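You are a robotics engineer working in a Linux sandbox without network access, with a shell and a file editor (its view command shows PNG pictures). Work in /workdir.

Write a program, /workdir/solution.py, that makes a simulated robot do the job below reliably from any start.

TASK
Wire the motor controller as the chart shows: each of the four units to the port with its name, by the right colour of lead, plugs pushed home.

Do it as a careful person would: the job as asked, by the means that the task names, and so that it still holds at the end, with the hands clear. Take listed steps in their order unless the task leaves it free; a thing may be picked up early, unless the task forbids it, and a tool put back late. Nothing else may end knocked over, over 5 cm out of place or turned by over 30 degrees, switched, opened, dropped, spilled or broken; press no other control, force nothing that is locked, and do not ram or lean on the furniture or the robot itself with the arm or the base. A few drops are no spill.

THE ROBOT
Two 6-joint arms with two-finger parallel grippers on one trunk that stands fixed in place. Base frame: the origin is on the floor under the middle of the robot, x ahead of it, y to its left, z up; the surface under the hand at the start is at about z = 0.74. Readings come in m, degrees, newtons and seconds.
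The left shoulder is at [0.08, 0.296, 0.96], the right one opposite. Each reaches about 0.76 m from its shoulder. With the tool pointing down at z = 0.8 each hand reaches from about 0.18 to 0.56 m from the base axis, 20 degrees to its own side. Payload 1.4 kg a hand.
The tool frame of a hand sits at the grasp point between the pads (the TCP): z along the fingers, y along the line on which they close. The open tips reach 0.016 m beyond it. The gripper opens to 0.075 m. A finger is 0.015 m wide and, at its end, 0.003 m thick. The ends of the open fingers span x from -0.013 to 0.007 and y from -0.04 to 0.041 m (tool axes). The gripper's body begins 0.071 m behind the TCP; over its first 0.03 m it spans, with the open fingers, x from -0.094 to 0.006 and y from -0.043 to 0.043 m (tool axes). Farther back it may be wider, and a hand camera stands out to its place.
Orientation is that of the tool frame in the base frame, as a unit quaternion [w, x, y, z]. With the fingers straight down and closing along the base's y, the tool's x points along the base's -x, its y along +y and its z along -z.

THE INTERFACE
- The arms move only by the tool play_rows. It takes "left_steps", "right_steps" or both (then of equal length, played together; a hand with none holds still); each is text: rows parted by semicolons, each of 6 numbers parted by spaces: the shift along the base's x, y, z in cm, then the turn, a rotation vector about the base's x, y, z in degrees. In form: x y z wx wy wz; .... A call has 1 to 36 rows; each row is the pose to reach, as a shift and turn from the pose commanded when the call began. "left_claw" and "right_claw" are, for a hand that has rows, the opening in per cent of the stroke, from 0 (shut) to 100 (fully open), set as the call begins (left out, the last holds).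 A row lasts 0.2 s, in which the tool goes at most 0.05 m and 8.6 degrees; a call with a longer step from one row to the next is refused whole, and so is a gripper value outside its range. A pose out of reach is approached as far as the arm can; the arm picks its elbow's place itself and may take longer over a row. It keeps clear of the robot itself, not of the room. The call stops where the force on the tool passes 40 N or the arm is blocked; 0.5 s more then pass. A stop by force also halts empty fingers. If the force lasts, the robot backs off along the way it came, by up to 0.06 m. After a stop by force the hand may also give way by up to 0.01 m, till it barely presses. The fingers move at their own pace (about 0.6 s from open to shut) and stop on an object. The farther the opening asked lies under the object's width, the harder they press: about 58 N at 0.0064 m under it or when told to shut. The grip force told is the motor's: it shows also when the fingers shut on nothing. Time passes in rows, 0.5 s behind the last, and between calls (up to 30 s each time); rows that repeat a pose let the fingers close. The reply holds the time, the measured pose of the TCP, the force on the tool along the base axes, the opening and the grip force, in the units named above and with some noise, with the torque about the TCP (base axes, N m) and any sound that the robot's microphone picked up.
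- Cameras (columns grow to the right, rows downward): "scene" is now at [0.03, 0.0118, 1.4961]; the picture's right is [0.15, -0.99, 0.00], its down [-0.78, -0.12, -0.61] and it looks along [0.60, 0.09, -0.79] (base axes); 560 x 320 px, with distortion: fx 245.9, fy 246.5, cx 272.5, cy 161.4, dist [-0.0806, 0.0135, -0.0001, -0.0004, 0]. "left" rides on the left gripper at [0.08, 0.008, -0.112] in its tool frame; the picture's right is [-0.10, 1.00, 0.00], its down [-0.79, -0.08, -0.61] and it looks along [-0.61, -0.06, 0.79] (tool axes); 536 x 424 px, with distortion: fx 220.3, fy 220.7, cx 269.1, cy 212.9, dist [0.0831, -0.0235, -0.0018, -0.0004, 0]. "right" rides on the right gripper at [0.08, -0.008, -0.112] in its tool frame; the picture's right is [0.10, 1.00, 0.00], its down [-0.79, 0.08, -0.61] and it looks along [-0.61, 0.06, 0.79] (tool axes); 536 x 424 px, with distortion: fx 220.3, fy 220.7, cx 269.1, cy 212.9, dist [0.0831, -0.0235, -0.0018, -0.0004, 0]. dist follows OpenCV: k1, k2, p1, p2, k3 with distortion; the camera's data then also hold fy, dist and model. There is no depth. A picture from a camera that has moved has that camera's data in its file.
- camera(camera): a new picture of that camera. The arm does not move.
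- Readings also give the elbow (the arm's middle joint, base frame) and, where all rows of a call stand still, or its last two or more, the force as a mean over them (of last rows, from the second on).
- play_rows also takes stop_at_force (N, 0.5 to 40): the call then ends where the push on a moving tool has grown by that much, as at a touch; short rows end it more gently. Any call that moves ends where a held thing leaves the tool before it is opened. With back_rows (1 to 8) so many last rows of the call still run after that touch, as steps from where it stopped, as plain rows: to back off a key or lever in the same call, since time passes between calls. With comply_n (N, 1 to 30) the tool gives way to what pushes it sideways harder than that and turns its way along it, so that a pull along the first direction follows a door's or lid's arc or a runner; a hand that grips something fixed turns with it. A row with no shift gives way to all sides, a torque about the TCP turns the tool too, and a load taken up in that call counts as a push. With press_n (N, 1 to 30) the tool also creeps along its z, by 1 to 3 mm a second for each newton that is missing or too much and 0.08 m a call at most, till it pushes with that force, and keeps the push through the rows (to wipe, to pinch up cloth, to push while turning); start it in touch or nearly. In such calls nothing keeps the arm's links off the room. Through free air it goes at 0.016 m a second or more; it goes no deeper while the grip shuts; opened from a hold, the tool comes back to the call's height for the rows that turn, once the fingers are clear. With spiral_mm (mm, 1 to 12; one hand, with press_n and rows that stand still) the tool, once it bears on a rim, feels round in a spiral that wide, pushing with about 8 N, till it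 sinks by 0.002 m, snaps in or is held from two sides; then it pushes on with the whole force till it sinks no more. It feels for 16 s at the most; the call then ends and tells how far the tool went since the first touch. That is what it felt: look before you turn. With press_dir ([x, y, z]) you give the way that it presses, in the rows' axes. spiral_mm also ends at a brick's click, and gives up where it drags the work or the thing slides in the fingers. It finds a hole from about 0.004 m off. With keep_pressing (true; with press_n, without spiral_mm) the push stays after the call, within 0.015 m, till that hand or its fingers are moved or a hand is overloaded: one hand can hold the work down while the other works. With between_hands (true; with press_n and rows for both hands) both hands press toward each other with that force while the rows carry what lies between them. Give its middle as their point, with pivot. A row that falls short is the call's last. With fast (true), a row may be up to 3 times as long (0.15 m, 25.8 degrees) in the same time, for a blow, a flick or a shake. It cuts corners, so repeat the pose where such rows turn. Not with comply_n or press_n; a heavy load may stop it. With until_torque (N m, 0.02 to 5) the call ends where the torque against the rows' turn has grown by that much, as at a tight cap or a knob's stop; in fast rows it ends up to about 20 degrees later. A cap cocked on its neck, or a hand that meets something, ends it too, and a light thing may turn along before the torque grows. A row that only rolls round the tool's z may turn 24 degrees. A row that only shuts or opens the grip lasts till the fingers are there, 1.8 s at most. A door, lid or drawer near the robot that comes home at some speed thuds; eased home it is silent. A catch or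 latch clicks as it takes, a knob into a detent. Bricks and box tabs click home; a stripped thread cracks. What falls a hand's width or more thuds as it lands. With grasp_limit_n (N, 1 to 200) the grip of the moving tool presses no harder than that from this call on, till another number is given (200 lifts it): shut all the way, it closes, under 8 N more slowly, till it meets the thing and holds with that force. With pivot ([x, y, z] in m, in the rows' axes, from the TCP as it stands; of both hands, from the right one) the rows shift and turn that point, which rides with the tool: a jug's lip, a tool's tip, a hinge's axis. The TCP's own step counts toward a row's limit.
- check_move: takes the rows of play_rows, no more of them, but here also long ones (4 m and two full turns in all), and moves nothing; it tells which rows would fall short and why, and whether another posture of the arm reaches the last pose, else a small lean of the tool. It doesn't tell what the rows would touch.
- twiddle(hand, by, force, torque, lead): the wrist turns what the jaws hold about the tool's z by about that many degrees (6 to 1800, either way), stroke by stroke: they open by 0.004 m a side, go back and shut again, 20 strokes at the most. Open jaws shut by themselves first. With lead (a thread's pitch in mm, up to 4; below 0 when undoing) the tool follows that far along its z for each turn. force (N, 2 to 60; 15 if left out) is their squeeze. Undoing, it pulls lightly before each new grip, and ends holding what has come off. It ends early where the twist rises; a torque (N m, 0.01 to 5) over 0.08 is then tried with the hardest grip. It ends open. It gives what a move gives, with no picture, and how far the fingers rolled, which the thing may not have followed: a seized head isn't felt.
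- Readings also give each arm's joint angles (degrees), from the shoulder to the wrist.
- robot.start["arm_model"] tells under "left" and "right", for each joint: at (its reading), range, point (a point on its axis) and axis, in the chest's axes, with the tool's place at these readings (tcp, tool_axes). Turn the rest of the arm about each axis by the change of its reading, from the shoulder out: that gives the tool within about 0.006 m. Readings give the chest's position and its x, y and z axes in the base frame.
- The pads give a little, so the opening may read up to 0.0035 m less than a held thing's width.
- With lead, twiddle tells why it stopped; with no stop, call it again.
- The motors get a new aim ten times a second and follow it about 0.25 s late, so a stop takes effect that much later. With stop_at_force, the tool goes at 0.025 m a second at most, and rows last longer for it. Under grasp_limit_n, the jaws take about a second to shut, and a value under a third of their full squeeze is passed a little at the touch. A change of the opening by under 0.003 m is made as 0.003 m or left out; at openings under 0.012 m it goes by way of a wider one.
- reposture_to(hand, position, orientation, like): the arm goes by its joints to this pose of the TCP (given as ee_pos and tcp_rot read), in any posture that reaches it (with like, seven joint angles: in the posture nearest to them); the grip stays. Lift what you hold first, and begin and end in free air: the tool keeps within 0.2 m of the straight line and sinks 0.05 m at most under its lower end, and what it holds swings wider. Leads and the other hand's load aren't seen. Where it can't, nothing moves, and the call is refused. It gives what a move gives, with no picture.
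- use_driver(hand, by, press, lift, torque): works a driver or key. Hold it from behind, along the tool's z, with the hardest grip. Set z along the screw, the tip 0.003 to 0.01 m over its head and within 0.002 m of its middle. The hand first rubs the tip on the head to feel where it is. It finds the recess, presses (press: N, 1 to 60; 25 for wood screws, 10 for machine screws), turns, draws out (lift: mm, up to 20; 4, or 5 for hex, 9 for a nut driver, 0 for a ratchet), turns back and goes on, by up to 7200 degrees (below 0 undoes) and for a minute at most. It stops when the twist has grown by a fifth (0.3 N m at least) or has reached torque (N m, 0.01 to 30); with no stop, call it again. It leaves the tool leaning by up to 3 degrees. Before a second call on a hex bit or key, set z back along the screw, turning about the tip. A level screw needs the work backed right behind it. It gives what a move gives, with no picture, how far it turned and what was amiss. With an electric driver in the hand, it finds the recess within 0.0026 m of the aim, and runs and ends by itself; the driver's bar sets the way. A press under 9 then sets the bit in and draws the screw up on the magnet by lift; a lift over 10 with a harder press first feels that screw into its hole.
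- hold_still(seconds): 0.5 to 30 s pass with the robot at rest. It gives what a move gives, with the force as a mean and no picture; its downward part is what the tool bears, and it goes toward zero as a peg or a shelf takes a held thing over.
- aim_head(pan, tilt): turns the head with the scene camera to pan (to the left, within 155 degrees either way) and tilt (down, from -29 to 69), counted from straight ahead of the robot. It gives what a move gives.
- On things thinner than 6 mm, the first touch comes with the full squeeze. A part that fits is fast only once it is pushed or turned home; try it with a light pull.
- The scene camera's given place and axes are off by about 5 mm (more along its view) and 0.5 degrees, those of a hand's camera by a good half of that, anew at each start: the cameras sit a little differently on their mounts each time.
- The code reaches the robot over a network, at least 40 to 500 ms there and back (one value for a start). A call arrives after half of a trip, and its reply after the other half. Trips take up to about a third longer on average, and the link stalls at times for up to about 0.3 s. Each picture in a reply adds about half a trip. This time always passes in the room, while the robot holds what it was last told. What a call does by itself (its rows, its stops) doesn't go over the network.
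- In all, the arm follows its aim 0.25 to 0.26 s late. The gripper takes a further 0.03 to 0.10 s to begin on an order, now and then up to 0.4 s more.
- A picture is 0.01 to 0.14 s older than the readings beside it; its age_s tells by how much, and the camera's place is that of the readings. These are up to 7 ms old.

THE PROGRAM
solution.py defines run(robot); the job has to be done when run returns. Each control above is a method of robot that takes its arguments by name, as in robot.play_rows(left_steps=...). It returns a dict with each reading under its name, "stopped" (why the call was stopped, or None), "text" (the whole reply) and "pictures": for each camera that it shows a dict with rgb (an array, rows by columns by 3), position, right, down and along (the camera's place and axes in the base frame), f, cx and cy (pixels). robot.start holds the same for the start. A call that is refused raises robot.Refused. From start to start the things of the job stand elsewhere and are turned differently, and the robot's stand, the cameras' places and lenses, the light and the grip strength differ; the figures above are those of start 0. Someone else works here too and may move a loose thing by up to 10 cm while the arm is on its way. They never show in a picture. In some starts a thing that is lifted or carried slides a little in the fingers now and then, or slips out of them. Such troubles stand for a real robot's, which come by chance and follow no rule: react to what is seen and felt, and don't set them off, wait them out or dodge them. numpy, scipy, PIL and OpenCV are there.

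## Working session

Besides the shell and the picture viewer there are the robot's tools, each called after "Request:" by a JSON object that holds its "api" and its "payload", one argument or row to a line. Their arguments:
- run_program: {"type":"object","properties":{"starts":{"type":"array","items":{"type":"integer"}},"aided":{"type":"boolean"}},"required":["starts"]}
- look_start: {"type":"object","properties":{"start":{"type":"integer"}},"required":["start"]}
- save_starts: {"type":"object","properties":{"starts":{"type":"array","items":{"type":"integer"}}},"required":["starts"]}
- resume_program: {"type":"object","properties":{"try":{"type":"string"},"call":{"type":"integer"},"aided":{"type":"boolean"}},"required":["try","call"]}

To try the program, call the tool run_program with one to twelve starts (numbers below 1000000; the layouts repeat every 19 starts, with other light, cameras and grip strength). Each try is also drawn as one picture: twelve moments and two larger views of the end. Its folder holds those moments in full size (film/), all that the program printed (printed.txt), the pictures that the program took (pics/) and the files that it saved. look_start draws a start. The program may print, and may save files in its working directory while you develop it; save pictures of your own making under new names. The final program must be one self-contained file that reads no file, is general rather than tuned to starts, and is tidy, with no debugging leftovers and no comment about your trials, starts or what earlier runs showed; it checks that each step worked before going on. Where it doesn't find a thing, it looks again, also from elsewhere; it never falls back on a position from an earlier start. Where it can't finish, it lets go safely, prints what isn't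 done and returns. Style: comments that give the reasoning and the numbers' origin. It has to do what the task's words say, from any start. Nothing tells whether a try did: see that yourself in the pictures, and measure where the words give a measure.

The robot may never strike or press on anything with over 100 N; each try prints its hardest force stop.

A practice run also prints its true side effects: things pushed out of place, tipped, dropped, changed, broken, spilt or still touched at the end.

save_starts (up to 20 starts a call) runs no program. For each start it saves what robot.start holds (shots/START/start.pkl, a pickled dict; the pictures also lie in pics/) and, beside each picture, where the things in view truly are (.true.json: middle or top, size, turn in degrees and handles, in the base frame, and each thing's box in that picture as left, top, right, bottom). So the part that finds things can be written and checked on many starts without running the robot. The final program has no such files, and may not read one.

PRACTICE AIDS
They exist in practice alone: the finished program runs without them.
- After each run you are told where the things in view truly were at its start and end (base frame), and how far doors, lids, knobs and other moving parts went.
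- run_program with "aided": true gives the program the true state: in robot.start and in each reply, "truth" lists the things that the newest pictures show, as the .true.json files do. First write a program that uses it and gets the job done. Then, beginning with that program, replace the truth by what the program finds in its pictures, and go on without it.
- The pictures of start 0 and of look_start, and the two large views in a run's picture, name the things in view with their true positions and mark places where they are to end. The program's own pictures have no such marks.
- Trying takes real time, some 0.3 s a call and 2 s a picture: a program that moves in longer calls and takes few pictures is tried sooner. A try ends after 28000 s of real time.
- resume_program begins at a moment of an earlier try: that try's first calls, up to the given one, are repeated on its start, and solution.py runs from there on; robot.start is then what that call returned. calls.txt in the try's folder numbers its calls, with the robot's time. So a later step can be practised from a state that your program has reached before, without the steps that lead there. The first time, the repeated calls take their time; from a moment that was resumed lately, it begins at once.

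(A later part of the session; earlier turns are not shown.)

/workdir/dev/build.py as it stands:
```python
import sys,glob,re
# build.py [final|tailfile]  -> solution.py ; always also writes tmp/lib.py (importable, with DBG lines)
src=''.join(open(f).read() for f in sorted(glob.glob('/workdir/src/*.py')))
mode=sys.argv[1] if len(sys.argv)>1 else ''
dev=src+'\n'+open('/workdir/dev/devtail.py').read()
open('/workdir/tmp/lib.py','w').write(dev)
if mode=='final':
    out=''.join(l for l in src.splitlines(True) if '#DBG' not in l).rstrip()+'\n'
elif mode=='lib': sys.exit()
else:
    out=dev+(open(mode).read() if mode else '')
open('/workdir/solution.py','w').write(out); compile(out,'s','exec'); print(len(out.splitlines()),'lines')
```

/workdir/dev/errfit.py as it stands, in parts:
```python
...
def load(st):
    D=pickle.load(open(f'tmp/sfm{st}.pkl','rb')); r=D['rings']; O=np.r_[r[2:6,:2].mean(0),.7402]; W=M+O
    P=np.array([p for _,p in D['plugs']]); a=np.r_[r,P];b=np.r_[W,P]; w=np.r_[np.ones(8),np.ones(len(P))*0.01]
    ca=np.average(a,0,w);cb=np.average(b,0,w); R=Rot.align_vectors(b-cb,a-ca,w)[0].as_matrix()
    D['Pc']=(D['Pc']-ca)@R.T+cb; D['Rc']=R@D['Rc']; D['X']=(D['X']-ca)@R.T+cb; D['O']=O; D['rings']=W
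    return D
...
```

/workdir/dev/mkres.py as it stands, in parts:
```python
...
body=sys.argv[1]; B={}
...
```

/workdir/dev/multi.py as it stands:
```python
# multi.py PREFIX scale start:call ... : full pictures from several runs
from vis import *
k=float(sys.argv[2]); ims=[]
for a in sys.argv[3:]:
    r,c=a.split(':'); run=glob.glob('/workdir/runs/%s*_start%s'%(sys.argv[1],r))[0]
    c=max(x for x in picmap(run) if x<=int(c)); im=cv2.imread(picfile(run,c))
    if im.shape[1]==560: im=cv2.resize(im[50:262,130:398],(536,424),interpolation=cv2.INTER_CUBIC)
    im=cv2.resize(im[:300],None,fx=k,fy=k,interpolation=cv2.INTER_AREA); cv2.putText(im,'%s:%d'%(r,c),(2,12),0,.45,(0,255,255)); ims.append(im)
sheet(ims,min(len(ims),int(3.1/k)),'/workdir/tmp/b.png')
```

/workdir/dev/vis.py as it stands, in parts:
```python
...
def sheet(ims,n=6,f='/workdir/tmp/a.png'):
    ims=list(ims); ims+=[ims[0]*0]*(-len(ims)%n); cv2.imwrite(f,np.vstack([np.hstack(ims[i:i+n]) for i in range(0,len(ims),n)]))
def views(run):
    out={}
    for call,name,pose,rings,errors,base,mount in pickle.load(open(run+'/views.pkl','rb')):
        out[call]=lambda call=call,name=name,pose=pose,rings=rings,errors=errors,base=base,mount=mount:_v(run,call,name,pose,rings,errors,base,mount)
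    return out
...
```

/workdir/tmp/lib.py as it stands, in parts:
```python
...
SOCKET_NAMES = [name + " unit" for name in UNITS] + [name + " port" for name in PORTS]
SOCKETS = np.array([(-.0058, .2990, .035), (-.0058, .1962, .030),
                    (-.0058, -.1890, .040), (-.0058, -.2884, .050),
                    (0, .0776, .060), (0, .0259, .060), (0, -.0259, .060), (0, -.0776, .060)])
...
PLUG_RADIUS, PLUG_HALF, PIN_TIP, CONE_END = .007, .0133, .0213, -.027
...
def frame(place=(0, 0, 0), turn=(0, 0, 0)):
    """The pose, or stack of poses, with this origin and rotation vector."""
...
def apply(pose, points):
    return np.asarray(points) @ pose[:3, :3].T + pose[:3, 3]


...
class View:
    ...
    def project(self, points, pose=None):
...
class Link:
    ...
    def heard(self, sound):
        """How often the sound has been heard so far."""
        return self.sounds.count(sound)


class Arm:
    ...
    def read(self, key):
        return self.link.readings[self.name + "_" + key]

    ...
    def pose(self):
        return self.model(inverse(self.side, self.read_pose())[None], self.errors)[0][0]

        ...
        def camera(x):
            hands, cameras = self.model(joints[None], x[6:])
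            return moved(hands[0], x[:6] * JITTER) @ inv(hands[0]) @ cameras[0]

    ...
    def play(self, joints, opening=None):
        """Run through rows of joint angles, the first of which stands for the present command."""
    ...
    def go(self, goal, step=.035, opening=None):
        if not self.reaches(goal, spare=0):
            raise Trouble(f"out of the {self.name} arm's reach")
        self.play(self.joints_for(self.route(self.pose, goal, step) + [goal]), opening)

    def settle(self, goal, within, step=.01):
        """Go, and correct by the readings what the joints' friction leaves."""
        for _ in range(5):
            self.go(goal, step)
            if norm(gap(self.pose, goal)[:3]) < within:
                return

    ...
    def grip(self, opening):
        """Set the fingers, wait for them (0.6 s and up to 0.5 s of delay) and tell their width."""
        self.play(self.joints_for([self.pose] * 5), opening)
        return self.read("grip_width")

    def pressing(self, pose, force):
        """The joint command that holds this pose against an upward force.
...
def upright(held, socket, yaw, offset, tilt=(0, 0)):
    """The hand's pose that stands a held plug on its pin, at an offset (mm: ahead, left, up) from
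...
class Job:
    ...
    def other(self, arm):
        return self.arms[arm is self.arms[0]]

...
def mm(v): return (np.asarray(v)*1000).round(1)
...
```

```bash
cd /workdir; cat dev/mkres.py; cat dev/resume.py; ls tmp/*.py; grep -n "push 0\|PUSH" runs/020_start12/log.txt runs/020_start7/log.txt | cut -c1-120
```

```text
# mkres.py BODYFILE|turns run:call ... -> solution.py that goes on from the checkpoint at/before each call (picked by the robot's time)
import sys,pickle,base64,zlib,glob,os
body=sys.argv[1]; B={}
for a in sys.argv[2:]:
    r,c=a.split(':'); run=glob.glob('/workdir/runs/'+r)[0]; C=pickle.load(open(run+'/ck.pkl','rb')); L=pickle.load(open(run+'/log.pkl','rb'))
    c=max(k for k in C if k<=int(c) and (not body.isdigit() or not pickle.loads(C[k])[2]))
    pos=[x[2]['left_ee_pos']+x[2]['right_ee_pos']+[x[2]['time']/1e4] for x in L[:c+1] if 'left_ee_pos' in x[2]][-1]
    n=len(open(run+'/calls.txt').read().strip().splitlines())-(len(L)-1)
    B[tuple(pos)]=base64.b64encode(zlib.compress(C[c])); print('resume',run.split('/')[-1],c+n)
src='_B=%r\ndef _main(robot):\n    r=robot.hold_still(seconds=.5); robot.start={**robot.start,**r}; p=np.r_[r["left_ee_pos"],r["right_ee_pos"],r["time"]/1e4]\n    job,extra=restore(robot,_B[min(_B,key=lambda k:norm(k-p))])\n'%B
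src+=('    job.setbacks.clear(); DBG["turns"]=%s; job.work()\n'%body) if body.isdigit() else ''.join('    '+l for l in open(body))
open('/workdir/tmp/res.py','w').write(src); os.system('python /workdir/dev/build.py /workdir/tmp/res.py')
# resume.py RUN CALL [turns] -> solution.py that goes on from the last survey checkpoint <= CALL
import sys,pickle,base64,zlib,glob,os
run=glob.glob('/workdir/runs/'+sys.argv[1])[0]; C=pickle.load(open(run+'/ck.pkl','rb'))
c=max(k for k in C if k<=int(sys.argv[2]) and not pickle.loads(C[k])[2])
open('/workdir/tmp/res.py','w').write('DBG["turns"]=%s\ndef _main(robot):\n    restore(robot,%r)[0].work()\n'%((sys.argv+['16'])[3],base64.b64encode(zlib.compress(C[c]))))
os.system('python /workdir/dev/build.py /workdir/tmp/res.py'); print('resume',run.split('/')[-1],c)
tmp/body.py
tmp/lib.py
tmp/res.py
tmp/t.py
tmp/x.py
tmp/xh.py
runs/020_start12/log.txt:30:93   PUSH 1 [ -6.7  -0.1 -15.3] [ 0.8 -0.7 -6.3]
runs/020_start12/log.txt:46:123   PUSH 1 [ -8.    0.4 -15.4] [-0.6  1.5 -7.5]
runs/020_start12/log.txt:108:279   PUSH 1 [ -7.8  -1.2 -15.7] [ 0.1 -0.5 -7.9]
runs/020_start12/log.txt:125:309   PUSH 0 [ -4.9   0.6 -11.6] [-0.4 -0.8 -6.3]
runs/020_start12/log.txt:143:343   PUSH 2 [ -8.5  -1.6 -16.8] [-0.2 -0.3 -7.8]
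runs/020_start12/log.txt:160:377   PUSH 3 [ -8.8  -1.7 -17.7] [ 0.3 -1.7 -7. ]
runs/020_start12/log.txt:184:420   PUSH 2 [ -6.7  -0.6 -15.7] [ 1.8 -0.7 -6.6]
runs/020_start12/log.txt:202:461   PUSH 6 [-10.4  -0.7 -19.7] [-1.2 -1.4 -8.2]
runs/020_start7/log.txt:36:107   PUSH 2 [ -7.9  -1.9 -18. ] [ 0.5 -0.9 -6.6]
runs/020_start7/log.txt:52:141   PUSH 0 [ -7.3  -1.  -14.2] [-1.3  0.3 -7.2]
runs/020_start7/log.txt:77:197   PUSH 0 [ -3.6   0.6 -14.5] [ 0.9  0.8 -8.6]
runs/020_start7/log.txt:115:296   PUSH 2 [ -8.8   0.3 -17.4] [ 0.1 -0.1 -8.7]
runs/020_start7/log.txt:133:329   PUSH 1 [ -9.3   0.4 -16.6] [-1.1  0.4 -7.3]
runs/020_start7/log.txt:151:362   PUSH 1 [ -7.4  -0.1 -16.3] [-0.  -0.5 -7.7]
runs/020_start7/log.txt:169:400   PUSH 1 [ -8.2  -0.3 -15.3] [-0.1 -0.2 -6.9]
runs/020_start7/log.txt:187:429   PUSH 1 [ -8.3  -1.2 -15.9] [-0.6 -0.9 -7.3]
```

```bash
cd /workdir; cat > tmp/body.py <<'E'
colour,socket,name,yaw,x,y=extra; arm=[a for a in job.arms if a.name==name][0]; obs=job.other(arm)
def press(*rows):
    first = len(commands) - 1
    commands.extend(arm.pressing(upright(arm.held, socket, yaw, (x + ahead, y, -depth), tilt or (0, 0)), force) for ahead, depth, force, *tilt in rows)
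    arm.play(commands[first:])
def tr(tag):
    r=robot.camera(camera=obs.name); T=[t for t in r['truth'] if t['name']==colour+' plug' and norm((apply(job.base,t['centre'])-SOCKETS[socket])[:2])<.025]
    print(tag,job.link.heard('snap'),[(t['foot_top_z'][0],t['centre'][2],t['foot_top_z'][1],t['tilt']) for t in T],np.round(arm.read('ft_force')))
commands=[arm.pressing(upright(arm.held, socket, yaw, (x, y, 2.5)),0)]
press((0, -1, 0), (0, .5, 1), (0, 2, 3), (-2, 3, 4), (1.5, 3, 4), (-1, 4, 6), (0, 5.5, 8),(0, 5.5, 8)); tr('tap')
for force in (13,17,20,23):
    press(*[(0, 5 + .3 * f, f) for f in (force - 2, force, force)]); tr(force)
press((0,14,23),(0,14,23)); tr('deep')
press(*np.linspace((0,14,23), (0, 9, 6), 6)[1:]); tr('6N')
press((0,8,0),(0,8,0)); tr('0N')
held=arm.held; arm.grip(.022); tr('open')
arm.go(upright(held, socket, yaw, (-30, 0, 0)), .01); tr('back')
E
python dev/mkres.py tmp/body.py 020_start12:309 020_start7:329 020_start16:240
```

```text
1305 lines
resume 020_start12 305
resume 020_start7 324
resume 020_start16 235
```

Request:
{"api": "resume_program", "payload": {
  "try": "020_start12",
  "call": 305,
  "aided": true
}}

```text
start 12: the program ran to its end; ended at 526 s after 21 calls; force stops 0; side effects: green lead is still touched; picture: runs/021_start12/film.png
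truly, at the start (base frame, m): yellow lead middle [0.405, 0.047, 0.743]; yellow plug middle [0.4, 0.312, 0.747], turned 173.0 degrees; yellow plug middle [0.409, -0.217, 0.747], turned 9.0 degrees; red lead middle [0.299, -0.015, 0.743]; red plug middle [0.313, 0.249, 0.747], turned 169.0 degrees; red plug middle [0.286, -0.28, 0.747], turned 5.0 degrees; blue lead middle [0.351, 0.032, 0.743]; blue plug middle [0.356, 0.297, 0.747], turned 7.0 degrees; blue plug middle [0.347, -0.233, 0.747], turned 171.0 degrees; green lead middle [0.441, 0.04, 0.743]; green plug middle [0.441, 0.305, 0.747], turned 8.0 degrees; green plug middle [0.441, -0.225, 0.747], turned 8.0 degrees
truly, at the end (base frame, m): yellow lead middle [0.48, 0.121, 0.778]; yellow plug middle [0.527, 0.31, 0.79], turned 1.0 degrees; yellow plug middle [0.373, -0.107, 0.749], turned -140.0 degrees; red lead middle [0.299, -0.015, 0.743]; red plug middle [0.313, 0.249, 0.747], turned 170.0 degrees; red plug middle [0.286, -0.28, 0.747], turned 4.0 degrees; blue lead middle [0.471, 0.104, 0.804]; blue plug middle [0.358, 0.314, 0.748], turned 16.0 degrees; blue plug middle [0.533, -0.068, 0.815], turned -153.0 degrees; green lead middle [0.538, -0.055, 0.838]; green plug middle [0.533, -0.016, 0.816], turned -32.0 degrees; green plug middle [0.527, -0.18, 0.796], turned 19.0 degrees; wiring chart middle [0.739, 0.067, 0.873], turned -97.0 degrees
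tap 3 [(0.795, 0.82, 0.845, 2)] [2. 2. 8.]
13 4 [(0.791, 0.816, 0.841, 2)] [ 2.  0. 10.]
17 4 [(0.79, 0.815, 0.841, 2)] [ 2.  1. 14.]
20 4 [(0.79, 0.815, 0.84, 2)] [ 6.  4. 17.]
23 4 [(0.79, 0.815, 0.84, 1)] [ 6.  2. 17.]
deep 4 [(0.79, 0.815, 0.84, 1)] [ 4.  2. 20.]
6N 4 [(0.79, 0.815, 0.84, 2)] [ 1. -0.  4.]
0N 4 [(0.79, 0.815, 0.84, 2)] [-4. -2.  3.]
open 4 [(0.79, 0.815, 0.84, 2)] [0. 1. 1.]
back 4 [(0.79, 0.815, 0.84, 2)] [ 2.  1. -1.]
```

```bash
cd /workdir; for s in 13:104,200 18:92,160 12:125,250; do r=${s%%:*}; a=${s#*:}; echo "## $r"; awk -v a=${a%,*} -v b=${a#*,} '$1>=a && $1<=b' runs/020_start$r/log.txt | grep -E 'see|grasp|TROUBLE|==|lay|drag|survey|held' | cut -c1-130 | head -32; done
```

```text
## 13
105   grasp right pull [ -72.8 -166.2   15. ] az 112 el -90.0
108   drag 0.0019
115 survey r(-205,250,85) r(-235,-286,-91) y(-138,360,84) y(-144,-170,-85) g(-109,-218,-54) b(-170,174,96) b(-75,-353,-74) ev 6:0.
115 == green WHEEL unit
117   see [-109.6 -215.6   20.1] az -54 el 0.0 [1.]
119   see [-109.6 -211.1    7. ] az -51 el -0.0 [0.64]
121   see [-109.7 -215.1   20.3] az -55 el 0.0 [1.]
123   see [-110.5 -211.9    7. ] az -54 el -0.0 [0.6]
123 TROUBLE the green plug does not stay in one place
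128 survey r(-235,-286,-90) r(-205,249,85) y(-138,360,84) y(-144,-170,-84) g(-108,-218,-53) b(-170,175,96) b(-75,-353,-74) ev 6:0.
128 == green WHEEL unit
130   see [-110.8 -211.1    7. ] az -54 el -0.0 [0.55]
131   grasp right move [-109.  -213.6   18. ] az 126 el -90.0
136   held 0.0149 [-3.1  0.  11. ] az 0 el 0.2
136   lay [-190. -150.    8.] az -75 el 0.0 0.015
147 survey r(-205,250,85) r(-235,-286,-90) y(-151,-170,-93) y(-138,360,85) g(-194,-158,-99) b(-170,175,98) b(-75,-354,-72) ev 6:0.
147 == green WHEEL unit
150   grasp right pull [-182.2 -120.    15. ] az 76 el -90.0
153   drag 0.0019
160 survey r(-205,250,85) r(-235,-286,-90) y(-152,-170,-94) y(-138,360,84) g(-208,-85,-113) b(-170,175,99) b(-75,-354,-73) ev 6:0.
160 == yellow LAMP port
162   see [-146.8 -170.1    7.1] az -95 el -0.1 [1.]
163   grasp right plug [-147.7 -164.9   17.5] az -81 el -60.0
167   held 0.0134 [ 0.8  0.  14.6] az 0 el 28.8
191    ! play_rows None snap
199 survey r(-235,-286,-90) r(-205,249,85) y(-142,381,90) g(-208,-85,-111) b(-126,170,127) b(-76,-352,-81) ev 6:0.48 5:0.59
199 == yellow LAMP unit
## 18
92 survey r(-219,-387,-94) r(-151,142,82) y(-155,-407,-96) g(-93,-150,-86) b(-237,-300,-96) b(-171,229,80) ev 6:0.47
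92 == green WHEEL unit
94   see [ -89.7 -150.     6.9] az -86 el 0.0 [0.95]
97   see [ -89.6 -149.2    6.8] az -86 el -0.1 [0.9]
103   see [ -89.8 -149.9    7. ] az -85 el -0.0 [0.98]
103 TROUBLE the green plug does not stay in one place
107 survey r(-219,-387,-93) r(-151,142,82) y(-156,-407,-97) g(-93,-150,-87) b(-171,229,80) b(-237,-300,-95) ev 6:0.47
107 == green WHEEL unit
109   see [ -89.6 -149.9    6.9] az -86 el 0.0 [0.97]
112   see [ -89.4 -155.1    3. ] az -87 el -0.0 [0.97]
120 TROUBLE the green plug does not stay in one place
125 survey r(-219,-387,-95) r(-151,142,82) y(-156,-407,-97) g(-93,-151,-87) b(-237,-300,-95) b(-171,229,80) ev 6:0.47
125 == green WHEEL unit
127   see [ -89.8 -149.9    6.9] az -86 el 0.0 [0.97]
128   grasp right move [ -90.4 -139.9   17.9] az -86 el -90.0
132   held 0.0133 [-11.6  -0.   11.5] az 180 el -0.3
132   lay [-160. -250.    8.] az -95 el 0.0 0.015
141 survey r(-219,-387,-94) r(-151,142,82) y(-156,-407,-98) g(-160,-252,-102) b(-237,-300,-96) b(-171,229,80) ev 6:0.50
141 == green WHEEL unit
144   grasp right pull [-147.5 -217.2   15. ] az 78 el -90.0
147   drag 0.0017
154 survey r(-219,-387,-94) r(-151,142,81) y(-155,-407,-97) g(-227,-252,-113) b(-237,-300,-93) b(-171,229,79) ev 6:0.49
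154 == yellow LAMP port
156   see [-149.  -405.7    7. ] az -101 el -0.1 [1.]
157   grasp right plug [-147.8 -399.9   15.2] az -101 el -58.0
## 12
130 survey r(-220,236,83) r(-245,-290,-88) y(-134,299,88) y(-124,-227,-85) b(-178,284,87) b(-185,-243,-89) ev 2:0.46 6:0.49
130 == yellow LAMP port
132   see [-122.9 -228.1    7.1] az -89 el -0.1 [0.97]
133   grasp right plug [-123.  -222.1   15.2] az -89 el -58.0
140   held 0.0133 [-1.2  0.  12.2] az 0 el 32.0
194 TROUBLE the yellow plug does not find its socket
196   lay [-115. -150.    8.] az -75 el 0.0 0.015
207 survey r(-220,236,84) r(-245,-290,-87) y(-141,332,91) y(-115,-167,-75) b(-178,284,87) b(-185,-241,-85) ev 2:0.46 6:0.49
207 == yellow LAMP port
209   see [-113.2 -165.6   15. ] az -77 el 0.1 [1.]
211   see [-114.1 -164.9    7. ] az -78 el -0.0 [0.64]
213   see [-113.3 -165.7   14.3] az -77 el 0.0 [0.98]
215   see [-113.5 -165.     7. ] az -76 el -0.0 [0.64]
215 TROUBLE the yellow plug does not stay in one place
220 survey r(-220,236,83) r(-245,-290,-87) y(-141,332,92) y(-115,-167,-75) b(-178,284,87) b(-185,-241,-85) ev 2:0.47 6:0.49
220 == yellow LAMP port
222   see [-113.9 -165.2    7. ] az -79 el -0.0 [0.6]
223   grasp right move [-113.3 -168.1   18. ] az 101 el -90.0
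227   held 0.0145 [-2.8  0.  10.8] az 0 el -0.1
227   lay [-115. -175.    8.] az -75 el 0.0 0.015
236 survey r(-220,236,84) r(-245,-290,-87) y(-141,332,86) y(-116,-176,-77) b(-178,284,86) b(-185,-241,-85) ev 2:0.46 6:0.50
236 == yellow LAMP port
243   grasp right pull [-123.5 -133.    15. ] az -71 el -90.0
246   drag 0.0016
```

```bash
cd /workdir; cat dev/t_tap.py; for s in 5:150,225 9:180,300 12:130,195 18:154,225; do r=${s%%:*}; a=${s#*:}; echo "## $r"; awk -v a=${a%,*} -v b=${a#*,} '$1>=a && $1<=b' runs/020_start$r/log.txt | grep -E 'tap|fit|TROUBLE|==|held|ring|yaw|PUSH' | cut -c1-100 | head -24; done
```

```text
from vis import *
import re
num=lambda s:[float(x) for x in re.findall(r'-?\d+\.?\d*',s)]
def taps(pat):
    out=[]
    for run in sorted(glob.glob('/workdir/runs/'+pat)):
        V=views(run); lines=open(run+'/log.txt').read().splitlines(); lines=[l for l in lines if ' look ' not in l and '   !' not in l]
        for i,l in enumerate(lines):
            w=l.split()
            if len(w)<2: continue
            if w[1]=='==': col=w[2]; k=SOCKET_NAMES.index(w[3]+' '+w[4]); n=0
            if w[1]=='ring': own=num(lines[i+1])[1:]; obs=num(lines[i+2])[1:]; hover=int(w[0])-1
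            if w[1]=='tap':
                c=int(w[0]); a=max(x for x in V if x<c-1); nx=lines[i+1].split()
                out.append(dict(run=run,V=V,col=col,k=k,n=n,hover=hover,above=a,tap=c-1,v=num(l)[1:],own=own,obs=obs,tilt=num(lines[i-1])[-1],push=int(nx[2]) if nx[1]=='PUSH' else None)); n+=1
    return out
if __name__=='__main__':
    T=taps('017*'); ims=[]
    sel=[]
    for k in (0,1,2,3,4,7):
        A=[t for t in T if t['k']==k]; sel+=[t for t in A if t['push'] is not None][1:6:4]+[t for t in A if t['push'] is None][:4:2]
    for t in sel:
        pair=[]
        for c in (t['above'],t['tap']):
            v=t['V'][c](); u=np.array([269,166.]); kk=5; M=np.array([[kk,0,100-kk*u[0]],[0,kk,85-kk*u[1]]])
            im=cv2.warpAffine(v.rgb,M,(200,150),flags=cv2.INTER_CUBIC).clip(0,255).astype(np.uint8)[...,::-1].copy()
            cv2.drawMarker(im,tuple(np.int32(M@np.r_[v.project(SOCKETS[t['k']])[0],1])),(255,255,0),0,6); pair.append(im)
        im=np.vstack(pair); cv2.putText(im,'%s %.1f %.1f'%(t['push'],t['v'][7],t['v'][8]),(2,162),0,.45,(0,0,255)); ims.append(im)
    sheet(ims,8)
## 5
150     fit [ 0.2 -0.   1.1] [-0. -0.] [0.87] TRUE [-12.   6.  -2.] tilt 1
150   tap 0 0 [-0.7 -0.9  2. ] [-2.4  1.4 -5.9] sunk 2.6
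153   PUSH 1 [ -8.1   1.9 -15.7] [-0.3  1.  -7.9]
160 == yellow LAMP port
168   held 0.0133 [0.4 0.  9.5] az 0 el 32.0
172   yaw 26 34 post [ 26.1 137.8 191. ] az -16 el -55.8
174   ring [[0.1, -0.2], [0.0, 0.1]]
174     fit [-0.  -1.1  1.1] [0.2 0. ] [0.83] TRUE [-10.   7.  -2.] tilt 0
174     fit [ 1.1 -0.1  0.2] [ 0.1 -0. ] [0.83 0.95] TRUE [-11.   6.  -2.] tilt 0
181     fit [-0.3 -0.  -1.8] [ 0. -0.] [0.96] TRUE [-12.   6.  -2.] tilt 1
181   tap 0 0 [-0.5 -0.3  1.9] [-2.9 -0.4 -4.4] sunk -0.3
186     fit [-0.1  0.  -1.9] [ 0. -0.] [1.] TRUE [-12.   6.  -2.] tilt 1
186   tap 0 1.3 [-0.1  1.6  2.8] [-2.5  1.3 -4.2] sunk -0.4
192     fit [-0.3 -0.  -1.5] [0. 0.] [0.96] TRUE [-12.   7.  -2.] tilt 0
192   tap 0 -1.3 [-0.4 -1.1  2.8] [-2.2 -0.4 -3.6] sunk 0.0
200     fit [ 0.5  0.  -2.1] [0. 0.] [1.] TRUE [-11.   6.  -3.] tilt 0
200   tap -2.5 0 [-1.7 -1.   4.1] [-2.8  0.  -4.5] sunk -0.6
206     fit [ 1.1 -0.  -2.9] [ 0. -0.] [0.92] TRUE [-12.   6.  -2.] tilt 1
206   tap 2.5 0 [2.8 0.5 2.6] [ 0.4 -0.7 -4.1] sunk -1.4
214     fit [ 0.3 -0.  -0.6] [ 0. -0.] [1.] TRUE [-12.   6.  -2.] tilt 1
214   tap 0 2.6 [1.9 2.9 5. ] [-2.   2.8 -5.2] sunk 0.9
218   PUSH 2 [ -8.1   2.5 -17.7] [ 0.   2.3 -8.1]
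225 == yellow LAMP unit
## 9
180     fit [-0.2 -0.   0.1] [ 0. -0.] [0.79] TRUE [-2. -1. -2.] tilt 1
180   tap 0 0 [-0.9 -1.1  2.1] [-1.9 -0.4 -4.7] sunk 1.6
184   PUSH 2 [ -8.1  -0.2 -15.4] [ 0.5 -0.2 -6.4]
191 == yellow LAMP port
198   held 0.0132 [ 0.2  0.  10. ] az 0 el 32.2
204   yaw 28 36 post [ 22.5 137.3 189.2] az -16 el -55.6
206   ring [None, [0.2, 0.3]]
206     fit [-0.  -1.9  1.3] [0.1 0. ] [0.81] TRUE [-2. -0. -2.] tilt 1
206     fit [ 0.4 -0.1  0.2] [-0. -0.] [0.81 0.95] TRUE [-3. -1. -1.] tilt 1
216     fit [-0.4 -0.  -1.8] [ 0. -0.] [1.] TRUE [-3. -1. -2.] tilt 1
216   tap 0 0 [-0.3 -0.1  2.4] [-2.3 -0.4 -3.4] sunk -0.3
221     fit [-1.1  0.  -2.3] [-0. -0.] [0.96] TRUE [-2. -1. -3.] tilt 1
221   tap 0 1.3 [-0.8  1.5  2.7] [-2.7  1.  -3.8] sunk -0.8
227     fit [-1.1 -0.  -1.3] [ 0. -0.] [1.] TRUE [-3. -0. -2.] tilt 1
227   tap 0 -1.3 [-0.4 -1.3  2.1] [-2.5  0.2 -3.6] sunk 0.2
233     fit [-2.4  0.  -4.6] [-0. -0.] [0.96] TRUE [-2. -4. -3.] tilt 0
233   tap -2.5 0 [-2.7 -0.2  2.7] [-5.8 -1.3 -2.6] sunk -3.1
239     fit [ 0.9 -0.  -2.2] [ 0. -0.] [0.92] TRUE [-3. -1. -2.] tilt 1
239   tap 2.5 0 [ 3.  -0.   2.3] [ 0.2 -0.6 -4.1] sunk -0.7
243     fit [-0.1 -0.  -2.2] [ 0. -0.] [1.] TRUE [-3. -1. -4.] tilt 1
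243   tap 0 2.6 [0.4 2.6 2.4] [-2.5  2.8 -4.5] sunk -0.7
247     fit [-0.7 -0.  -4.2] [ 0. -0.] [1.] TRUE [-2. -3. -3.] tilt 1
247   tap 0 -2.6 [ 0.2 -2.1  3. ] [-2.7 -3.1 -2.7] sunk -2.7
249 TROUBLE the yellow plug does not find its socket
## 12
130 == yellow LAMP port
140   held 0.0133 [-1.2  0.  12.2] az 0 el 32.0
145   yaw 28 36 post [ 24.3 136.  191.2] az -15 el -55.8
147   ring [[-0.1, -0.4], [0.1, 0.1]]
147     fit [-0.  -1.3  0.9] [ 1. -0.] [0.69] TRUE [-2. -5. -1.] tilt 1
147     fit [ 0.2 -0.1  0.1] [ 0. -0.] [0.67 0.96] TRUE [-2. -5. -1.] tilt 1
154     fit [ 0.2 -0.  -1.1] [ 0. -0.] [1.] TRUE [-3. -5. -3.] tilt 1
154   tap 0 0 [-0.5  0.3  1.9] [-2.2  0.1 -4.8] sunk 0.4
160     fit [ 0. -0. -2.] [ 0. -0.] [1.] TRUE [-3. -6. -2.] tilt 1
160   tap 0 1.3 [0.1 0.7 3. ] [-2.   1.4 -4.5] sunk -0.5
166     fit [-0.9  0.  -4.6] [-0. -0.] [0.92] TRUE [-2. -7. -3.] tilt 1
166   tap 0 -1.3 [-0.6 -1.2  2. ] [-2.8 -1.8 -2.6] sunk -3.1
173     fit [-0.1  0.  -4.8] [-0. -0.] [0.9] TRUE [-2. -7. -3.] tilt 1
173   tap -2.5 0 [-2.6  0.2  3.2] [-3.5 -0.7 -3.1] sunk -3.3
178     fit [ 0.1 -0.  -1.5] [ 0. -0.] [0.92] TRUE [-3. -6. -2.] tilt 1
178   tap 2.5 0 [ 2.1 -0.1  2.6] [-0.6  0.2 -4.7] sunk 0.0
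186     fit [ 0.1 -0.  -2.5] [-0. -0.] [1.] TRUE [-2. -6. -4.] tilt 1
186   tap 0 2.6 [1.1 2.8 4. ] [-1.6  2.6 -4.4] sunk -1.0
192     fit [-1.   0.  -4.6] [-0. -0.] [0.92] TRUE [-2. -7. -3.] tilt 1
192   tap 0 -2.6 [-0.3 -2.4  2.8] [-2.6 -3.3 -3. ] sunk -3.1
194 TROUBLE the yellow plug does not find its socket
## 18
154 == yellow LAMP port
162   held 0.0133 [ 0.7  0.  10. ] az 0 el 32.2
167   yaw 31 39 post [ 19. 142. 192.] az -10 el -55.6
169   ring [[0.2, -0.2], [0.1, 0.1]]
169     fit [0.  0.8 0.2] [0. 0.] [0.79] TRUE [-4. -4. -2.] tilt 1
169     fit [ 2.  -0.2  0.3] [0.2 0. ] [0.83 0.88] TRUE [-5. -5. -1.] tilt 1
179     fit [-0.1 -0.  -2. ] [ 0. -0.] [0.89] TRUE [-6. -4. -2.] tilt 1
179   tap 0 0 [-1.1 -0.1  2.2] [-2.3  0.1 -3.9] sunk -0.5
184     fit [ 0.  -0.  -2.7] [-0. -0.] [1.] TRUE [-5. -5. -3.] tilt 1
184   tap 0 1.3 [-0.   1.3  3.2] [-2.3  2.2 -4.2] sunk -1.2
189     fit [-0.2 -0.  -1.1] [ 0. -0.] [0.92] TRUE [-5. -5. -2.] tilt 1
189   tap 0 -1.3 [-0.5 -1.   2.2] [-2.1 -0.5 -3. ] sunk 0.4
197     fit [ 0.2 -0.  -2. ] [ 0. -0.] [0.89] TRUE [-5. -5. -2.] tilt 0
197   tap -2.5 0 [-1.6  0.2  3.4] [-3.   1.  -3.6] sunk -0.5
205     fit [ 0.8 -0.  -4.1] [ 0. -0.] [1.] TRUE [-5. -6. -4.] tilt 0
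205   tap 2.5 0 [2.2 0.  1.4] [ 0.6 -0.7 -3.6] sunk -2.6
210     fit [-0.2  0.  -3. ] [ 0. -0.] [1.] TRUE [-4. -6. -4.] tilt 1
210   tap 0 2.6 [-0.4  2.3  2.2] [-2.7  3.6 -3.9] sunk -1.5
216     fit [ 0.4 -0.   0.3] [ 0. -0.] [0.96] TRUE [-6. -4. -1.] tilt 1
216   tap 0 -2.6 [-0.8 -2.8  2.6] [-1.7 -0.7 -4.8] sunk 1.8
219   PUSH 1 [ -6.2  -0.8 -16.4] [ 0.7  0.4 -6.9]
```

```bash
cd /workdir/dev; cat > t_tv.py <<'E'
# t_tv.py run:from,to ... : crops about the socket in all hand views
from vis import *
ims=[]
for a in sys.argv[2:]:
    r,c=a.split(':'); lo,hi=map(int,c.split(',')); run=glob.glob('/workdir/runs/%s*_start%s'%(sys.argv[1],r))[0]; V=views(run)
    for l in open(run+'/log.txt'):
        w=l.split()
        if len(w)>1 and w[1]=='==' and int(w[0])<=lo: k=SOCKET_NAMES.index(w[3]+' '+w[4])
    row=[]
    for c in [x for x in V if lo<=x<=hi][:8]:
        v=V[c](); u=v.project(SOCKETS[k]+.018*Z)[0]; kk=norm(v.pose[:3,3]-SOCKETS[k])*10; S=190; M=np.array([[kk,0,S/2-kk*u[0]],[0,kk,S/2-kk*u[1]]])
        im=cv2.warpAffine(v.rgb*1.5,M,(S,S),flags=cv2.INTER_CUBIC).clip(0,255).astype(np.uint8)[...,::-1].copy()
        cv2.drawMarker(im,tuple(np.int32(M@np.r_[v.project(SOCKETS[k])[0],1])),(255,255,0),0,6); cv2.putText(im,'%s:%d'%(r,c),(2,12),0,.4,(0,255,255)); row.append(im)
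    ims+=row+[row[0]*0]*(8-len(row))
sheet(ims,8)
E
python t_tv.py 020 5:173,215 9:205,248 12:146,193 18:168,217
```

```text
(no output)
```

View /workdir/tmp/a.png

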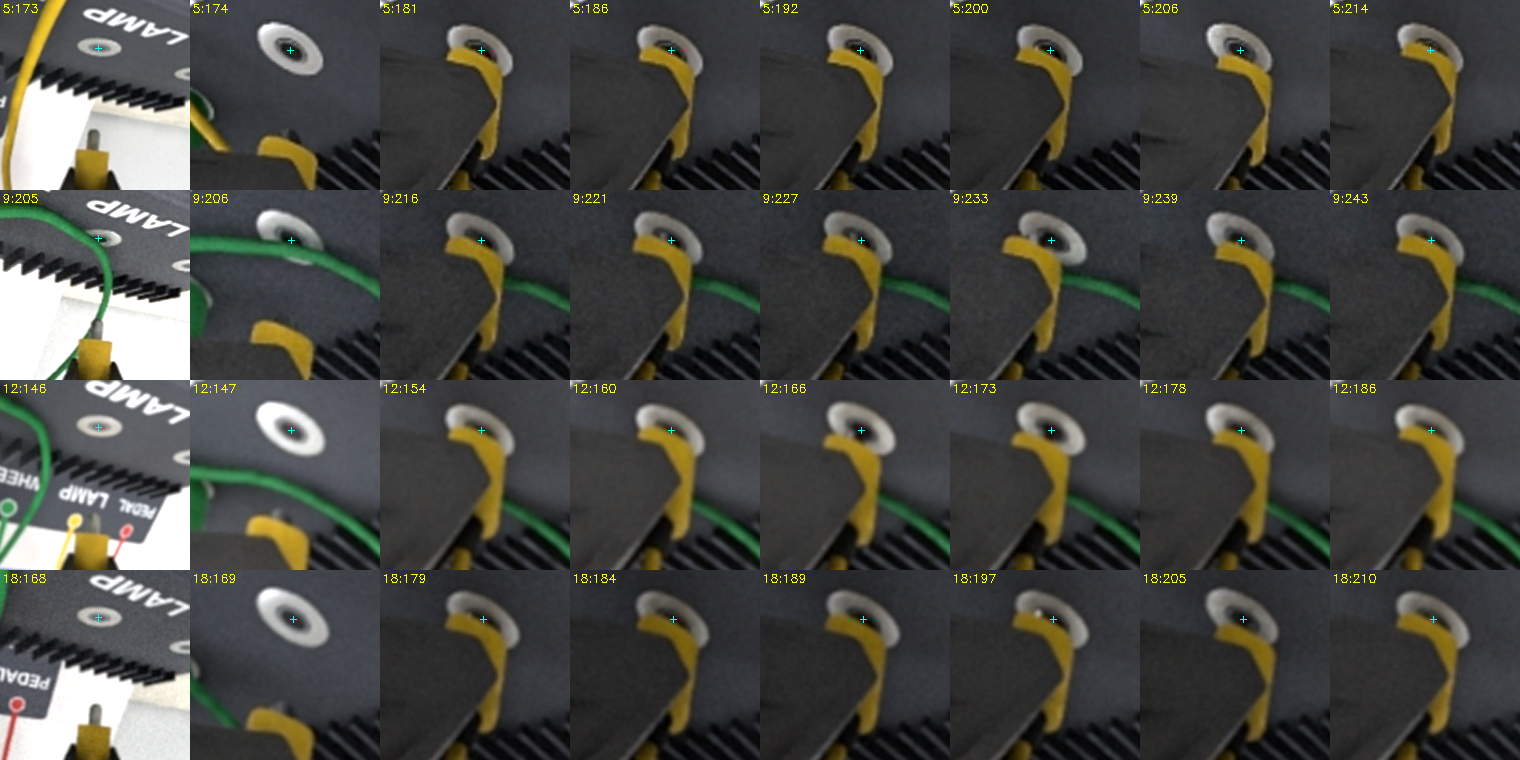

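```bash
cd /workdir; cat > tmp/body.py <<'E'
colour,socket,name,yaw,x,y=extra; arm=[a for a in job.arms if a.name==name][0]; obs=job.other(arm)
def press(*rows):
    first = len(commands) - 1
    commands.extend(arm.pressing(upright(arm.held, socket, yaw, (x + ahead, y+left, -depth), tilt or (0, 0)), force) for ahead, left, depth, force, *tilt in rows)
    arm.play(commands[first:])
off = lambda: mm(apply(frame(turn=-yaw * Z), apply(arm.pose @ arm.held, PIN_TIP * Z) - SOCKETS[socket]))
def tr():
    r=robot.camera(camera=obs.name); T=[t for t in r['truth'] if t['name']==colour+' plug' and norm((apply(job.base,t['centre'])-SOCKETS[socket])[:2])<.025]
    if not T: return '?'
    t=T[0]; z=(t['foot_top_z'][0]+t['centre'][2]-.025+t['foot_top_z'][1]-.05)/3
    return '%.1f/%.0fN'%((.74+SOCKETS[socket,2]-z)*1000,arm.read('ft_force')[2])
start=[(0,0,-1,0),(0,0,.5,1),(0,0,2,3)]; end=[(0,0,5.5,8)]*2
V={'A':[(-2,0,3,4),(1.5,0,3,4),(-1,0,4,6)],
   'B':[(-2,0,3,4),(2.5,0,3,4),(2.5,0,3,4),(0,3,3,4),(0,3,3,4),(0,-3,3,4),(0,-3,3,4),(-1,1,4,6)],
   'C':[(r*np.cos(t),r*np.sin(t),3,4) for r,t in zip(np.linspace(4,1,18),np.arange(18)*np.pi/3)],
   'D':[(0,0,3.5,5,3*np.sin(t),3*np.cos(t)) for t in np.arange(9)*np.pi/4]}
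for v,rows in V.items():
    out=[]
    for x,y in ((0,0),(0,1.5),(0,-1.5),(2,0)):
        above = upright(arm.held, socket, yaw, (x, y, 2.5)); arm.settle(above, .0008)
        commands=[arm.pressing(above,0)]
        press(*start,*rows,*end); out.append(tr())
        if job.link.heard('snap')>len(job.seated): print(v,out,'snap'); return
        press((0,0, 4, 5), (0,0, 2, 2), (0,0, 0, 0), (0,0, -3, 0))
    print(v,*out)
E
python dev/mkres.py tmp/body.py 020_start12:153 020_start9:215 020_start5:180 020_start18:178
```

```text
1313 lines
resume 020_start12 152
resume 020_start9 214
resume 020_start5 179
resume 020_start18 177
```

Request:
{"api": "resume_program", "payload": {
  "try": "020_start12",
  "call": 152,
  "aided": true
}}

```text
start 12: the program ran to its end; ended at 401 s after 118 calls; force stops 0; side effects: yellow lead b is still touched; picture: runs/022_start12/film.png
truly, at the start (base frame, m): yellow lead middle [0.405, 0.047, 0.743]; yellow plug middle [0.4, 0.312, 0.747], turned 173.0 degrees; yellow plug middle [0.409, -0.217, 0.747], turned 9.0 degrees; red lead middle [0.299, -0.015, 0.743]; red plug middle [0.313, 0.249, 0.747], turned 169.0 degrees; red plug middle [0.286, -0.28, 0.747], turned 5.0 degrees; blue lead middle [0.351, 0.032, 0.743]; blue plug middle [0.356, 0.297, 0.747], turned 7.0 degrees; blue plug middle [0.347, -0.233, 0.747], turned 171.0 degrees; green lead middle [0.441, 0.04, 0.743]; green plug middle [0.441, 0.305, 0.747], turned 8.0 degrees; green plug middle [0.441, -0.225, 0.747], turned 8.0 degrees
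truly, at the end (base frame, m): yellow lead middle [0.496, 0.152, 0.79]; yellow plug middle [0.401, 0.324, 0.748], turned 170.0 degrees; yellow plug middle [0.534, 0.037, 0.82], turned -152.0 degrees; red lead middle [0.299, -0.015, 0.743]; red plug middle [0.313, 0.249, 0.747], turned 169.0 degrees; red plug middle [0.286, -0.28, 0.747], turned 5.0 degrees; blue lead middle [0.351, 0.032, 0.743]; blue plug middle [0.356, 0.297, 0.747], turned 7.0 degrees; blue plug middle [0.347, -0.233, 0.747], turned 171.0 degrees; green lead middle [0.55, -0.042, 0.843]; green plug middle [0.533, -0.016, 0.816], turned -33.0 degrees; wiring chart middle [0.739, 0.067, 0.873], turned -97.0 degrees
A 1.7/9N 2.0/9N 1.0/10N 5.0/12N
B 4.0/9N 4.0/7N 3.3/6N 3.3/7N
C 4.0/7N 4.0/6N 4.0/7N 4.0/6N
D 4.7/6N 4.7/7N 4.7/8N 5.0/8N
```

Request:
{"api": "resume_program", "payload": {
  "try": "020_start5",
  "call": 179,
  "aided": true
}}

```text
start 5: the program ran to its end; ended at 427 s after 110 calls; force stops 0; side effects: yellow lead b is still touched; picture: runs/023_start5/film.png
truly, at the start (base frame, m): yellow lead middle [0.387, -0.095, 0.743]; yellow plug middle [0.421, 0.168, 0.747], turned 164.0 degrees; yellow plug middle [0.353, -0.358, 0.747], turned 1.0 degrees; red lead middle [0.305, -0.09, 0.743]; red plug middle [0.338, 0.173, 0.747], turned 1.0 degrees; red plug middle [0.272, -0.353, 0.747], turned 165.0 degrees; blue lead middle [0.378, 0.05, 0.743]; blue plug middle [0.403, 0.313, 0.747], turned 5.0 degrees; blue plug middle [0.308, -0.202, 0.747], turned 145.0 degrees; green lead middle [0.45, 0.106, 0.743]; green plug middle [0.463, 0.371, 0.747], turned 5.0 degrees; green plug middle [0.437, -0.158, 0.747], turned 5.0 degrees
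truly, at the end (base frame, m): yellow lead middle [0.489, 0.06, 0.798]; yellow plug middle [0.46, 0.237, 0.747], turned -31.0 degrees; yellow plug middle [0.535, 0.036, 0.823], turned -154.0 degrees; red lead middle [0.297, -0.1, 0.745]; red plug middle [0.401, 0.103, 0.752], turned 110.0 degrees; blue lead middle [0.378, 0.05, 0.743]; blue plug middle [0.403, 0.313, 0.747], turned 4.0 degrees; blue plug middle [0.308, -0.202, 0.747], turned 147.0 degrees; green lead middle [0.491, -0.08, 0.805]; green plug middle [0.533, -0.016, 0.816], turned -35.0 degrees; wiring chart middle [0.768, -0.082, 0.873], turned -99.0 degrees
A 4.0/7N 4.0/8N 4.0/9N 4.3/10N
B 2.0/6N 4.0/9N 4.0/8N 4.3/9N
C 4.0/10N 4.0/7N 4.0/9N 1.0/12N
D 4.0/5N 3.0/3N 4.0/4N 2.0/16N
```

```bash
cd /workdir; python - <<'E'
s=open('tmp/body.py').read()
a=s.index("   'B'"); b=s.index("for v,rows")
s=s[:a]+"""   'C':[(-r*np.sin(t),r*np.cos(t),3.5,5) for r,t in zip(np.linspace(4,1.5,18),np.arange(1,19)*np.pi/3)],
   'E':[(-r*np.sin(t),0,3.5,5) for r,t in zip(np.linspace(4,1.5,18),np.arange(1,19)*np.pi/3)],
   'F':[(-r*np.sin(t),0,3.5,5,.7*r*np.cos(t),0) for r,t in zip(np.linspace(4,1.5,18),np.arange(1,19)*np.pi/3)]}
"""+s[b:].replace('(2,0))','(2,0),(-2,0))')
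open('tmp/body.py','w').write(s)
E
grep -n "tap 0 0\|==" runs/020_start5/log.txt | tail -4; grep -n "tap 0 0" runs/020_start9/log.txt | head -1
python dev/mkres.py tmp/body.py 020_start12:153 020_start9:215 020_start5:180 020_start18:178 020_start9:$(grep "tap 0 0" runs/020_start9/log.txt | head -1 | cut -d' ' -f1)
```

```text
132:320 == red PEDAL unit
146:342   tap 0 0 [-0.3  0.   2.8] [-0.1  0.2 -3.9] sunk 0.8
162:381 == red PEDAL port
175:403   tap 0 0 [0.1 0.2 3.2] [-3.6  0.2 -3.4] sunk -2.7
26:87   tap 0 0 [-0.8  0.1  1.9] [-2.2 -1.2 -4.2] sunk 1.1
1313 lines
resume 020_start12 152
resume 020_start9 214
resume 020_start5 179
resume 020_start18 177
resume 020_start9 85
```

Request:
{"api": "resume_program", "payload": {
  "try": "020_start12",
  "call": 152,
  "aided": true
}}

```text
start 12: the program ran to its end; ended at 437 s after 126 calls; force stops 0; side effects: yellow lead b is still touched; picture: runs/024_start12/film.png
truly, at the start (base frame, m): yellow lead middle [0.405, 0.047, 0.743]; yellow plug middle [0.4, 0.312, 0.747], turned 173.0 degrees; yellow plug middle [0.409, -0.217, 0.747], turned 9.0 degrees; red lead middle [0.299, -0.015, 0.743]; red plug middle [0.313, 0.249, 0.747], turned 169.0 degrees; red plug middle [0.286, -0.28, 0.747], turned 5.0 degrees; blue lead middle [0.351, 0.032, 0.743]; blue plug middle [0.356, 0.297, 0.747], turned 7.0 degrees; blue plug middle [0.347, -0.233, 0.747], turned 171.0 degrees; green lead middle [0.441, 0.04, 0.743]; green plug middle [0.441, 0.305, 0.747], turned 8.0 degrees; green plug middle [0.441, -0.225, 0.747], turned 8.0 degrees
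truly, at the end (base frame, m): yellow lead middle [0.495, 0.151, 0.794]; yellow plug middle [0.4, 0.324, 0.748], turned 170.0 degrees; yellow plug middle [0.532, 0.034, 0.833], turned -152.0 degrees; red lead middle [0.299, -0.015, 0.743]; red plug middle [0.313, 0.249, 0.747], turned 169.0 degrees; red plug middle [0.286, -0.28, 0.747], turned 5.0 degrees; blue lead middle [0.351, 0.032, 0.743]; blue plug middle [0.356, 0.297, 0.747], turned 7.0 degrees; blue plug middle [0.347, -0.233, 0.747], turned 171.0 degrees; green lead middle [0.55, -0.042, 0.843]; green plug middle [0.533, -0.016, 0.816], turned -33.0 degrees; wiring chart middle [0.739, 0.067, 0.873], turned -97.0 degrees
A 3.7/6N 3.3/8N -0.0/13N 1.0/16N 1.0/8N
C 4.0/10N 4.0/7N 4.0/5N 4.3/10N 2.0/6N
E 3.3/3N 1.3/6N 0.3/10N 4.0/6N 0.3/9N
F 1.3/5N 0.3/10N 0.3/9N 0.7/6N 0.3/9N
```

Request:
{"api": "resume_program", "payload": {
  "try": "020_start5",
  "call": 179,
  "aided": true
}}

```text
start 5: the program ran to its end; ended at 470 s after 126 calls; force stops 0; side effects: yellow lead b is still touched; picture: runs/025_start5/film.png
truly, at the start (base frame, m): yellow lead middle [0.387, -0.095, 0.743]; yellow plug middle [0.421, 0.168, 0.747], turned 164.0 degrees; yellow plug middle [0.353, -0.358, 0.747], turned 1.0 degrees; red lead middle [0.305, -0.09, 0.743]; red plug middle [0.338, 0.173, 0.747], turned 1.0 degrees; red plug middle [0.272, -0.353, 0.747], turned 165.0 degrees; blue lead middle [0.378, 0.05, 0.743]; blue plug middle [0.403, 0.313, 0.747], turned 5.0 degrees; blue plug middle [0.308, -0.202, 0.747], turned 145.0 degrees; green lead middle [0.45, 0.106, 0.743]; green plug middle [0.463, 0.371, 0.747], turned 5.0 degrees; green plug middle [0.437, -0.158, 0.747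], turned 5.0 degrees
truly, at the end (base frame, m): yellow lead middle [0.489, 0.06, 0.798]; yellow plug middle [0.46, 0.237, 0.747], turned -31.0 degrees; yellow plug middle [0.532, 0.035, 0.826], turned -154.0 degrees; red lead middle [0.297, -0.1, 0.745]; red plug middle [0.401, 0.103, 0.752], turned 110.0 degrees; blue lead middle [0.378, 0.05, 0.743]; blue plug middle [0.403, 0.313, 0.747], turned 4.0 degrees; blue plug middle [0.308, -0.202, 0.747], turned 147.0 degrees; green lead middle [0.491, -0.08, 0.805]; green plug middle [0.533, -0.016, 0.816], turned -35.0 degrees; wiring chart middle [0.768, -0.082, 0.873], turned -99.0 degrees
A 4.0/6N 3.0/7N -0.0/11N 5.0/10N -0.0/12N
C 4.7/10N 4.7/9N 4.0/6N 2.0/14N 1.7/5N
E 5.0/8N 2.0/5N 4.0/7N 4.0/6N 3.7/6N
F 3.0/7N 4.0/3N 5.0/9N 5.0/11N 2.3/5N
```

Request:
{"api": "resume_program", "payload": {
  "try": "020_start18",
  "call": 177,
  "aided": true
}}

```text
start 18: the program ran to its end; ended at 514 s after 140 calls; force stops 0; side effects: yellow lead b is still touched; yellow lead is still touched; picture: runs/026_start18/film.png
truly, at the start (base frame, m): yellow lead middle [0.431, -0.086, 0.743]; yellow plug middle [0.479, 0.174, 0.747], turned 138.0 degrees; yellow plug middle [0.383, -0.347, 0.747], turned -2.0 degrees; red lead middle [0.35, -0.063, 0.743]; red plug middle [0.382, 0.199, 0.747], turned 165.0 degrees; red plug middle [0.319, -0.326, 0.747], turned 1.0 degrees; blue lead middle [0.33, 0.022, 0.743]; blue plug middle [0.361, 0.285, 0.747], turned 2.0 degrees; blue plug middle [0.3, -0.241, 0.747], turned 165.0 degrees; green lead middle [0.426, 0.163, 0.743]; green plug middle [0.41, 0.427, 0.747], turned 11.0 degrees; green plug middle [0.442, -0.101, 0.747],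 turned -168.0 degrees
truly, at the end (base frame, m): yellow lead middle [0.5, 0.037, 0.806]; yellow plug middle [0.492, 0.194, 0.747], turned -24.0 degrees; yellow plug middle [0.533, 0.085, 0.823], turned -149.0 degrees; red lead middle [0.35, -0.063, 0.743]; red plug middle [0.382, 0.199, 0.747], turned 165.0 degrees; blue lead middle [0.33, 0.023, 0.743]; blue plug middle [0.361, 0.285, 0.747], turned 0.0 degrees; blue plug middle [0.3, -0.24, 0.748], turned 99.0 degrees; green lead middle [0.462, -0.021, 0.795]; green plug middle [0.533, 0.034, 0.816], turned -28.0 degrees; green plug middle [0.308, -0.193, 0.753], turned -122.0 degrees; wiring chart middle [0.773, 0.028, 0.873], turned -89.0 degrees
A 2.7/9N 3.0/7N 1.3/7N 2.0/14N 2.0/7N
C 4.0/4N 4.7/8N 4.0/5N 5.0/8N 2.0/6N
E 4.3/7N 5.0/9N 4.7/8N 5.0/10N 1.3/9N
F 5.0/8N 5.0/9N 5.0/7N 6.0/10N 4.0/6N
```

```bash
cd /workdir/dev; python multi.py 020 0.75 12:209 12:211 13:117 13:119 18:94 18:103 18:112 18:120; awk '$1>=92 && $1<=121' ../runs/020_start18/log.txt | cut -c1-110; python - <<'E'
from vis import *
for r,cs,col in (('12',(209,222),'yellow'),('13',(117,),'green')):
    L=pickle.load(open('/workdir/runs/020_start%s/log.pkl'%r,'rb'))
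    for c in cs: print([t for t in L[c][2]['truth'] if t['name']==col+' plug'])
L=pickle.load(open('/workdir/runs/020_start18/log.pkl','rb'))
print([(i,L[i][1].get('camera')) for i in range(92,121) if L[i][0]=='camera'])
E
```

```text
92 survey r(-219,-387,-94) r(-151,142,82) y(-155,-407,-96) g(-93,-150,-86) b(-237,-300,-96) b(-171,229,80) ev 
92 == green WHEEL unit
94   see [ -89.7 -150.     6.9] az -86 el 0.0 [0.95]
97   see [ -89.6 -149.2    6.8] az -86 el -0.1 [0.9]
103    look r [2, 5, 7] [ 1.2 -2.1  0.3] [ 0.07  0.07 -0.31]
103   see [ -89.8 -149.9    7. ] az -85 el -0.0 [0.98]
103 TROUBLE the green plug does not stay in one place
107 survey r(-219,-387,-93) r(-151,142,82) y(-156,-407,-97) g(-93,-150,-87) b(-171,229,80) b(-237,-300,-95) ev
107 == green WHEEL unit
109   see [ -89.6 -149.9    6.9] az -86 el 0.0 [0.97]
112   see [ -89.4 -155.1    3. ] az -87 el -0.0 [0.97]
120 TROUBLE the green plug does not stay in one place
[{'name': 'yellow plug', 'centre': [0.394, 0.345, 0.747], 'size': [0.014, 0.014, 0.05], 'yaw': -175.0, 'tilt': 90, 'foot_top_z': [0.739, 0.756]}, {'name': 'yellow plug', 'centre': [0.419, -0.156, 0.748], 'size': [0.014, 0.014, 0.05], 'yaw': 10.0, 'tilt': 88, 'foot_top_z': [0.738, 0.759]}]
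[{'name': 'yellow plug', 'centre': [0.394, 0.345, 0.747], 'size': [0.014, 0.014, 0.05], 'yaw': -175.0, 'tilt': 90, 'foot_top_z': [0.739, 0.756]}, {'name': 'yellow plug', 'centre': [0.419, -0.156, 0.748], 'size': [0.014, 0.014, 0.05], 'yaw': 10.0, 'tilt': 88, 'foot_top_z': [0.738, 0.759]}]
[{'name': 'green plug', 'centre': [0.533, 0.034, 0.815], 'size': [0.014, 0.014, 0.05], 'yaw': -29.0, 'tilt': 1, 'foot_top_z': [0.79, 0.84]}, {'name': 'green plug', 'centre': [0.424, -0.154, 0.753], 'size': [0.014, 0.014, 0.05], 'yaw': -148.0, 'tilt': 86, 'foot_top_z': [0.741, 0.765]}]
[(92, 'scene'), (94, 'right'), (97, 'left'), (100, 'right'), (103, 'right'), (107, 'scene'), (109, 'right'), (112, 'left'), (115, 'right'), (120, 'right')]
```

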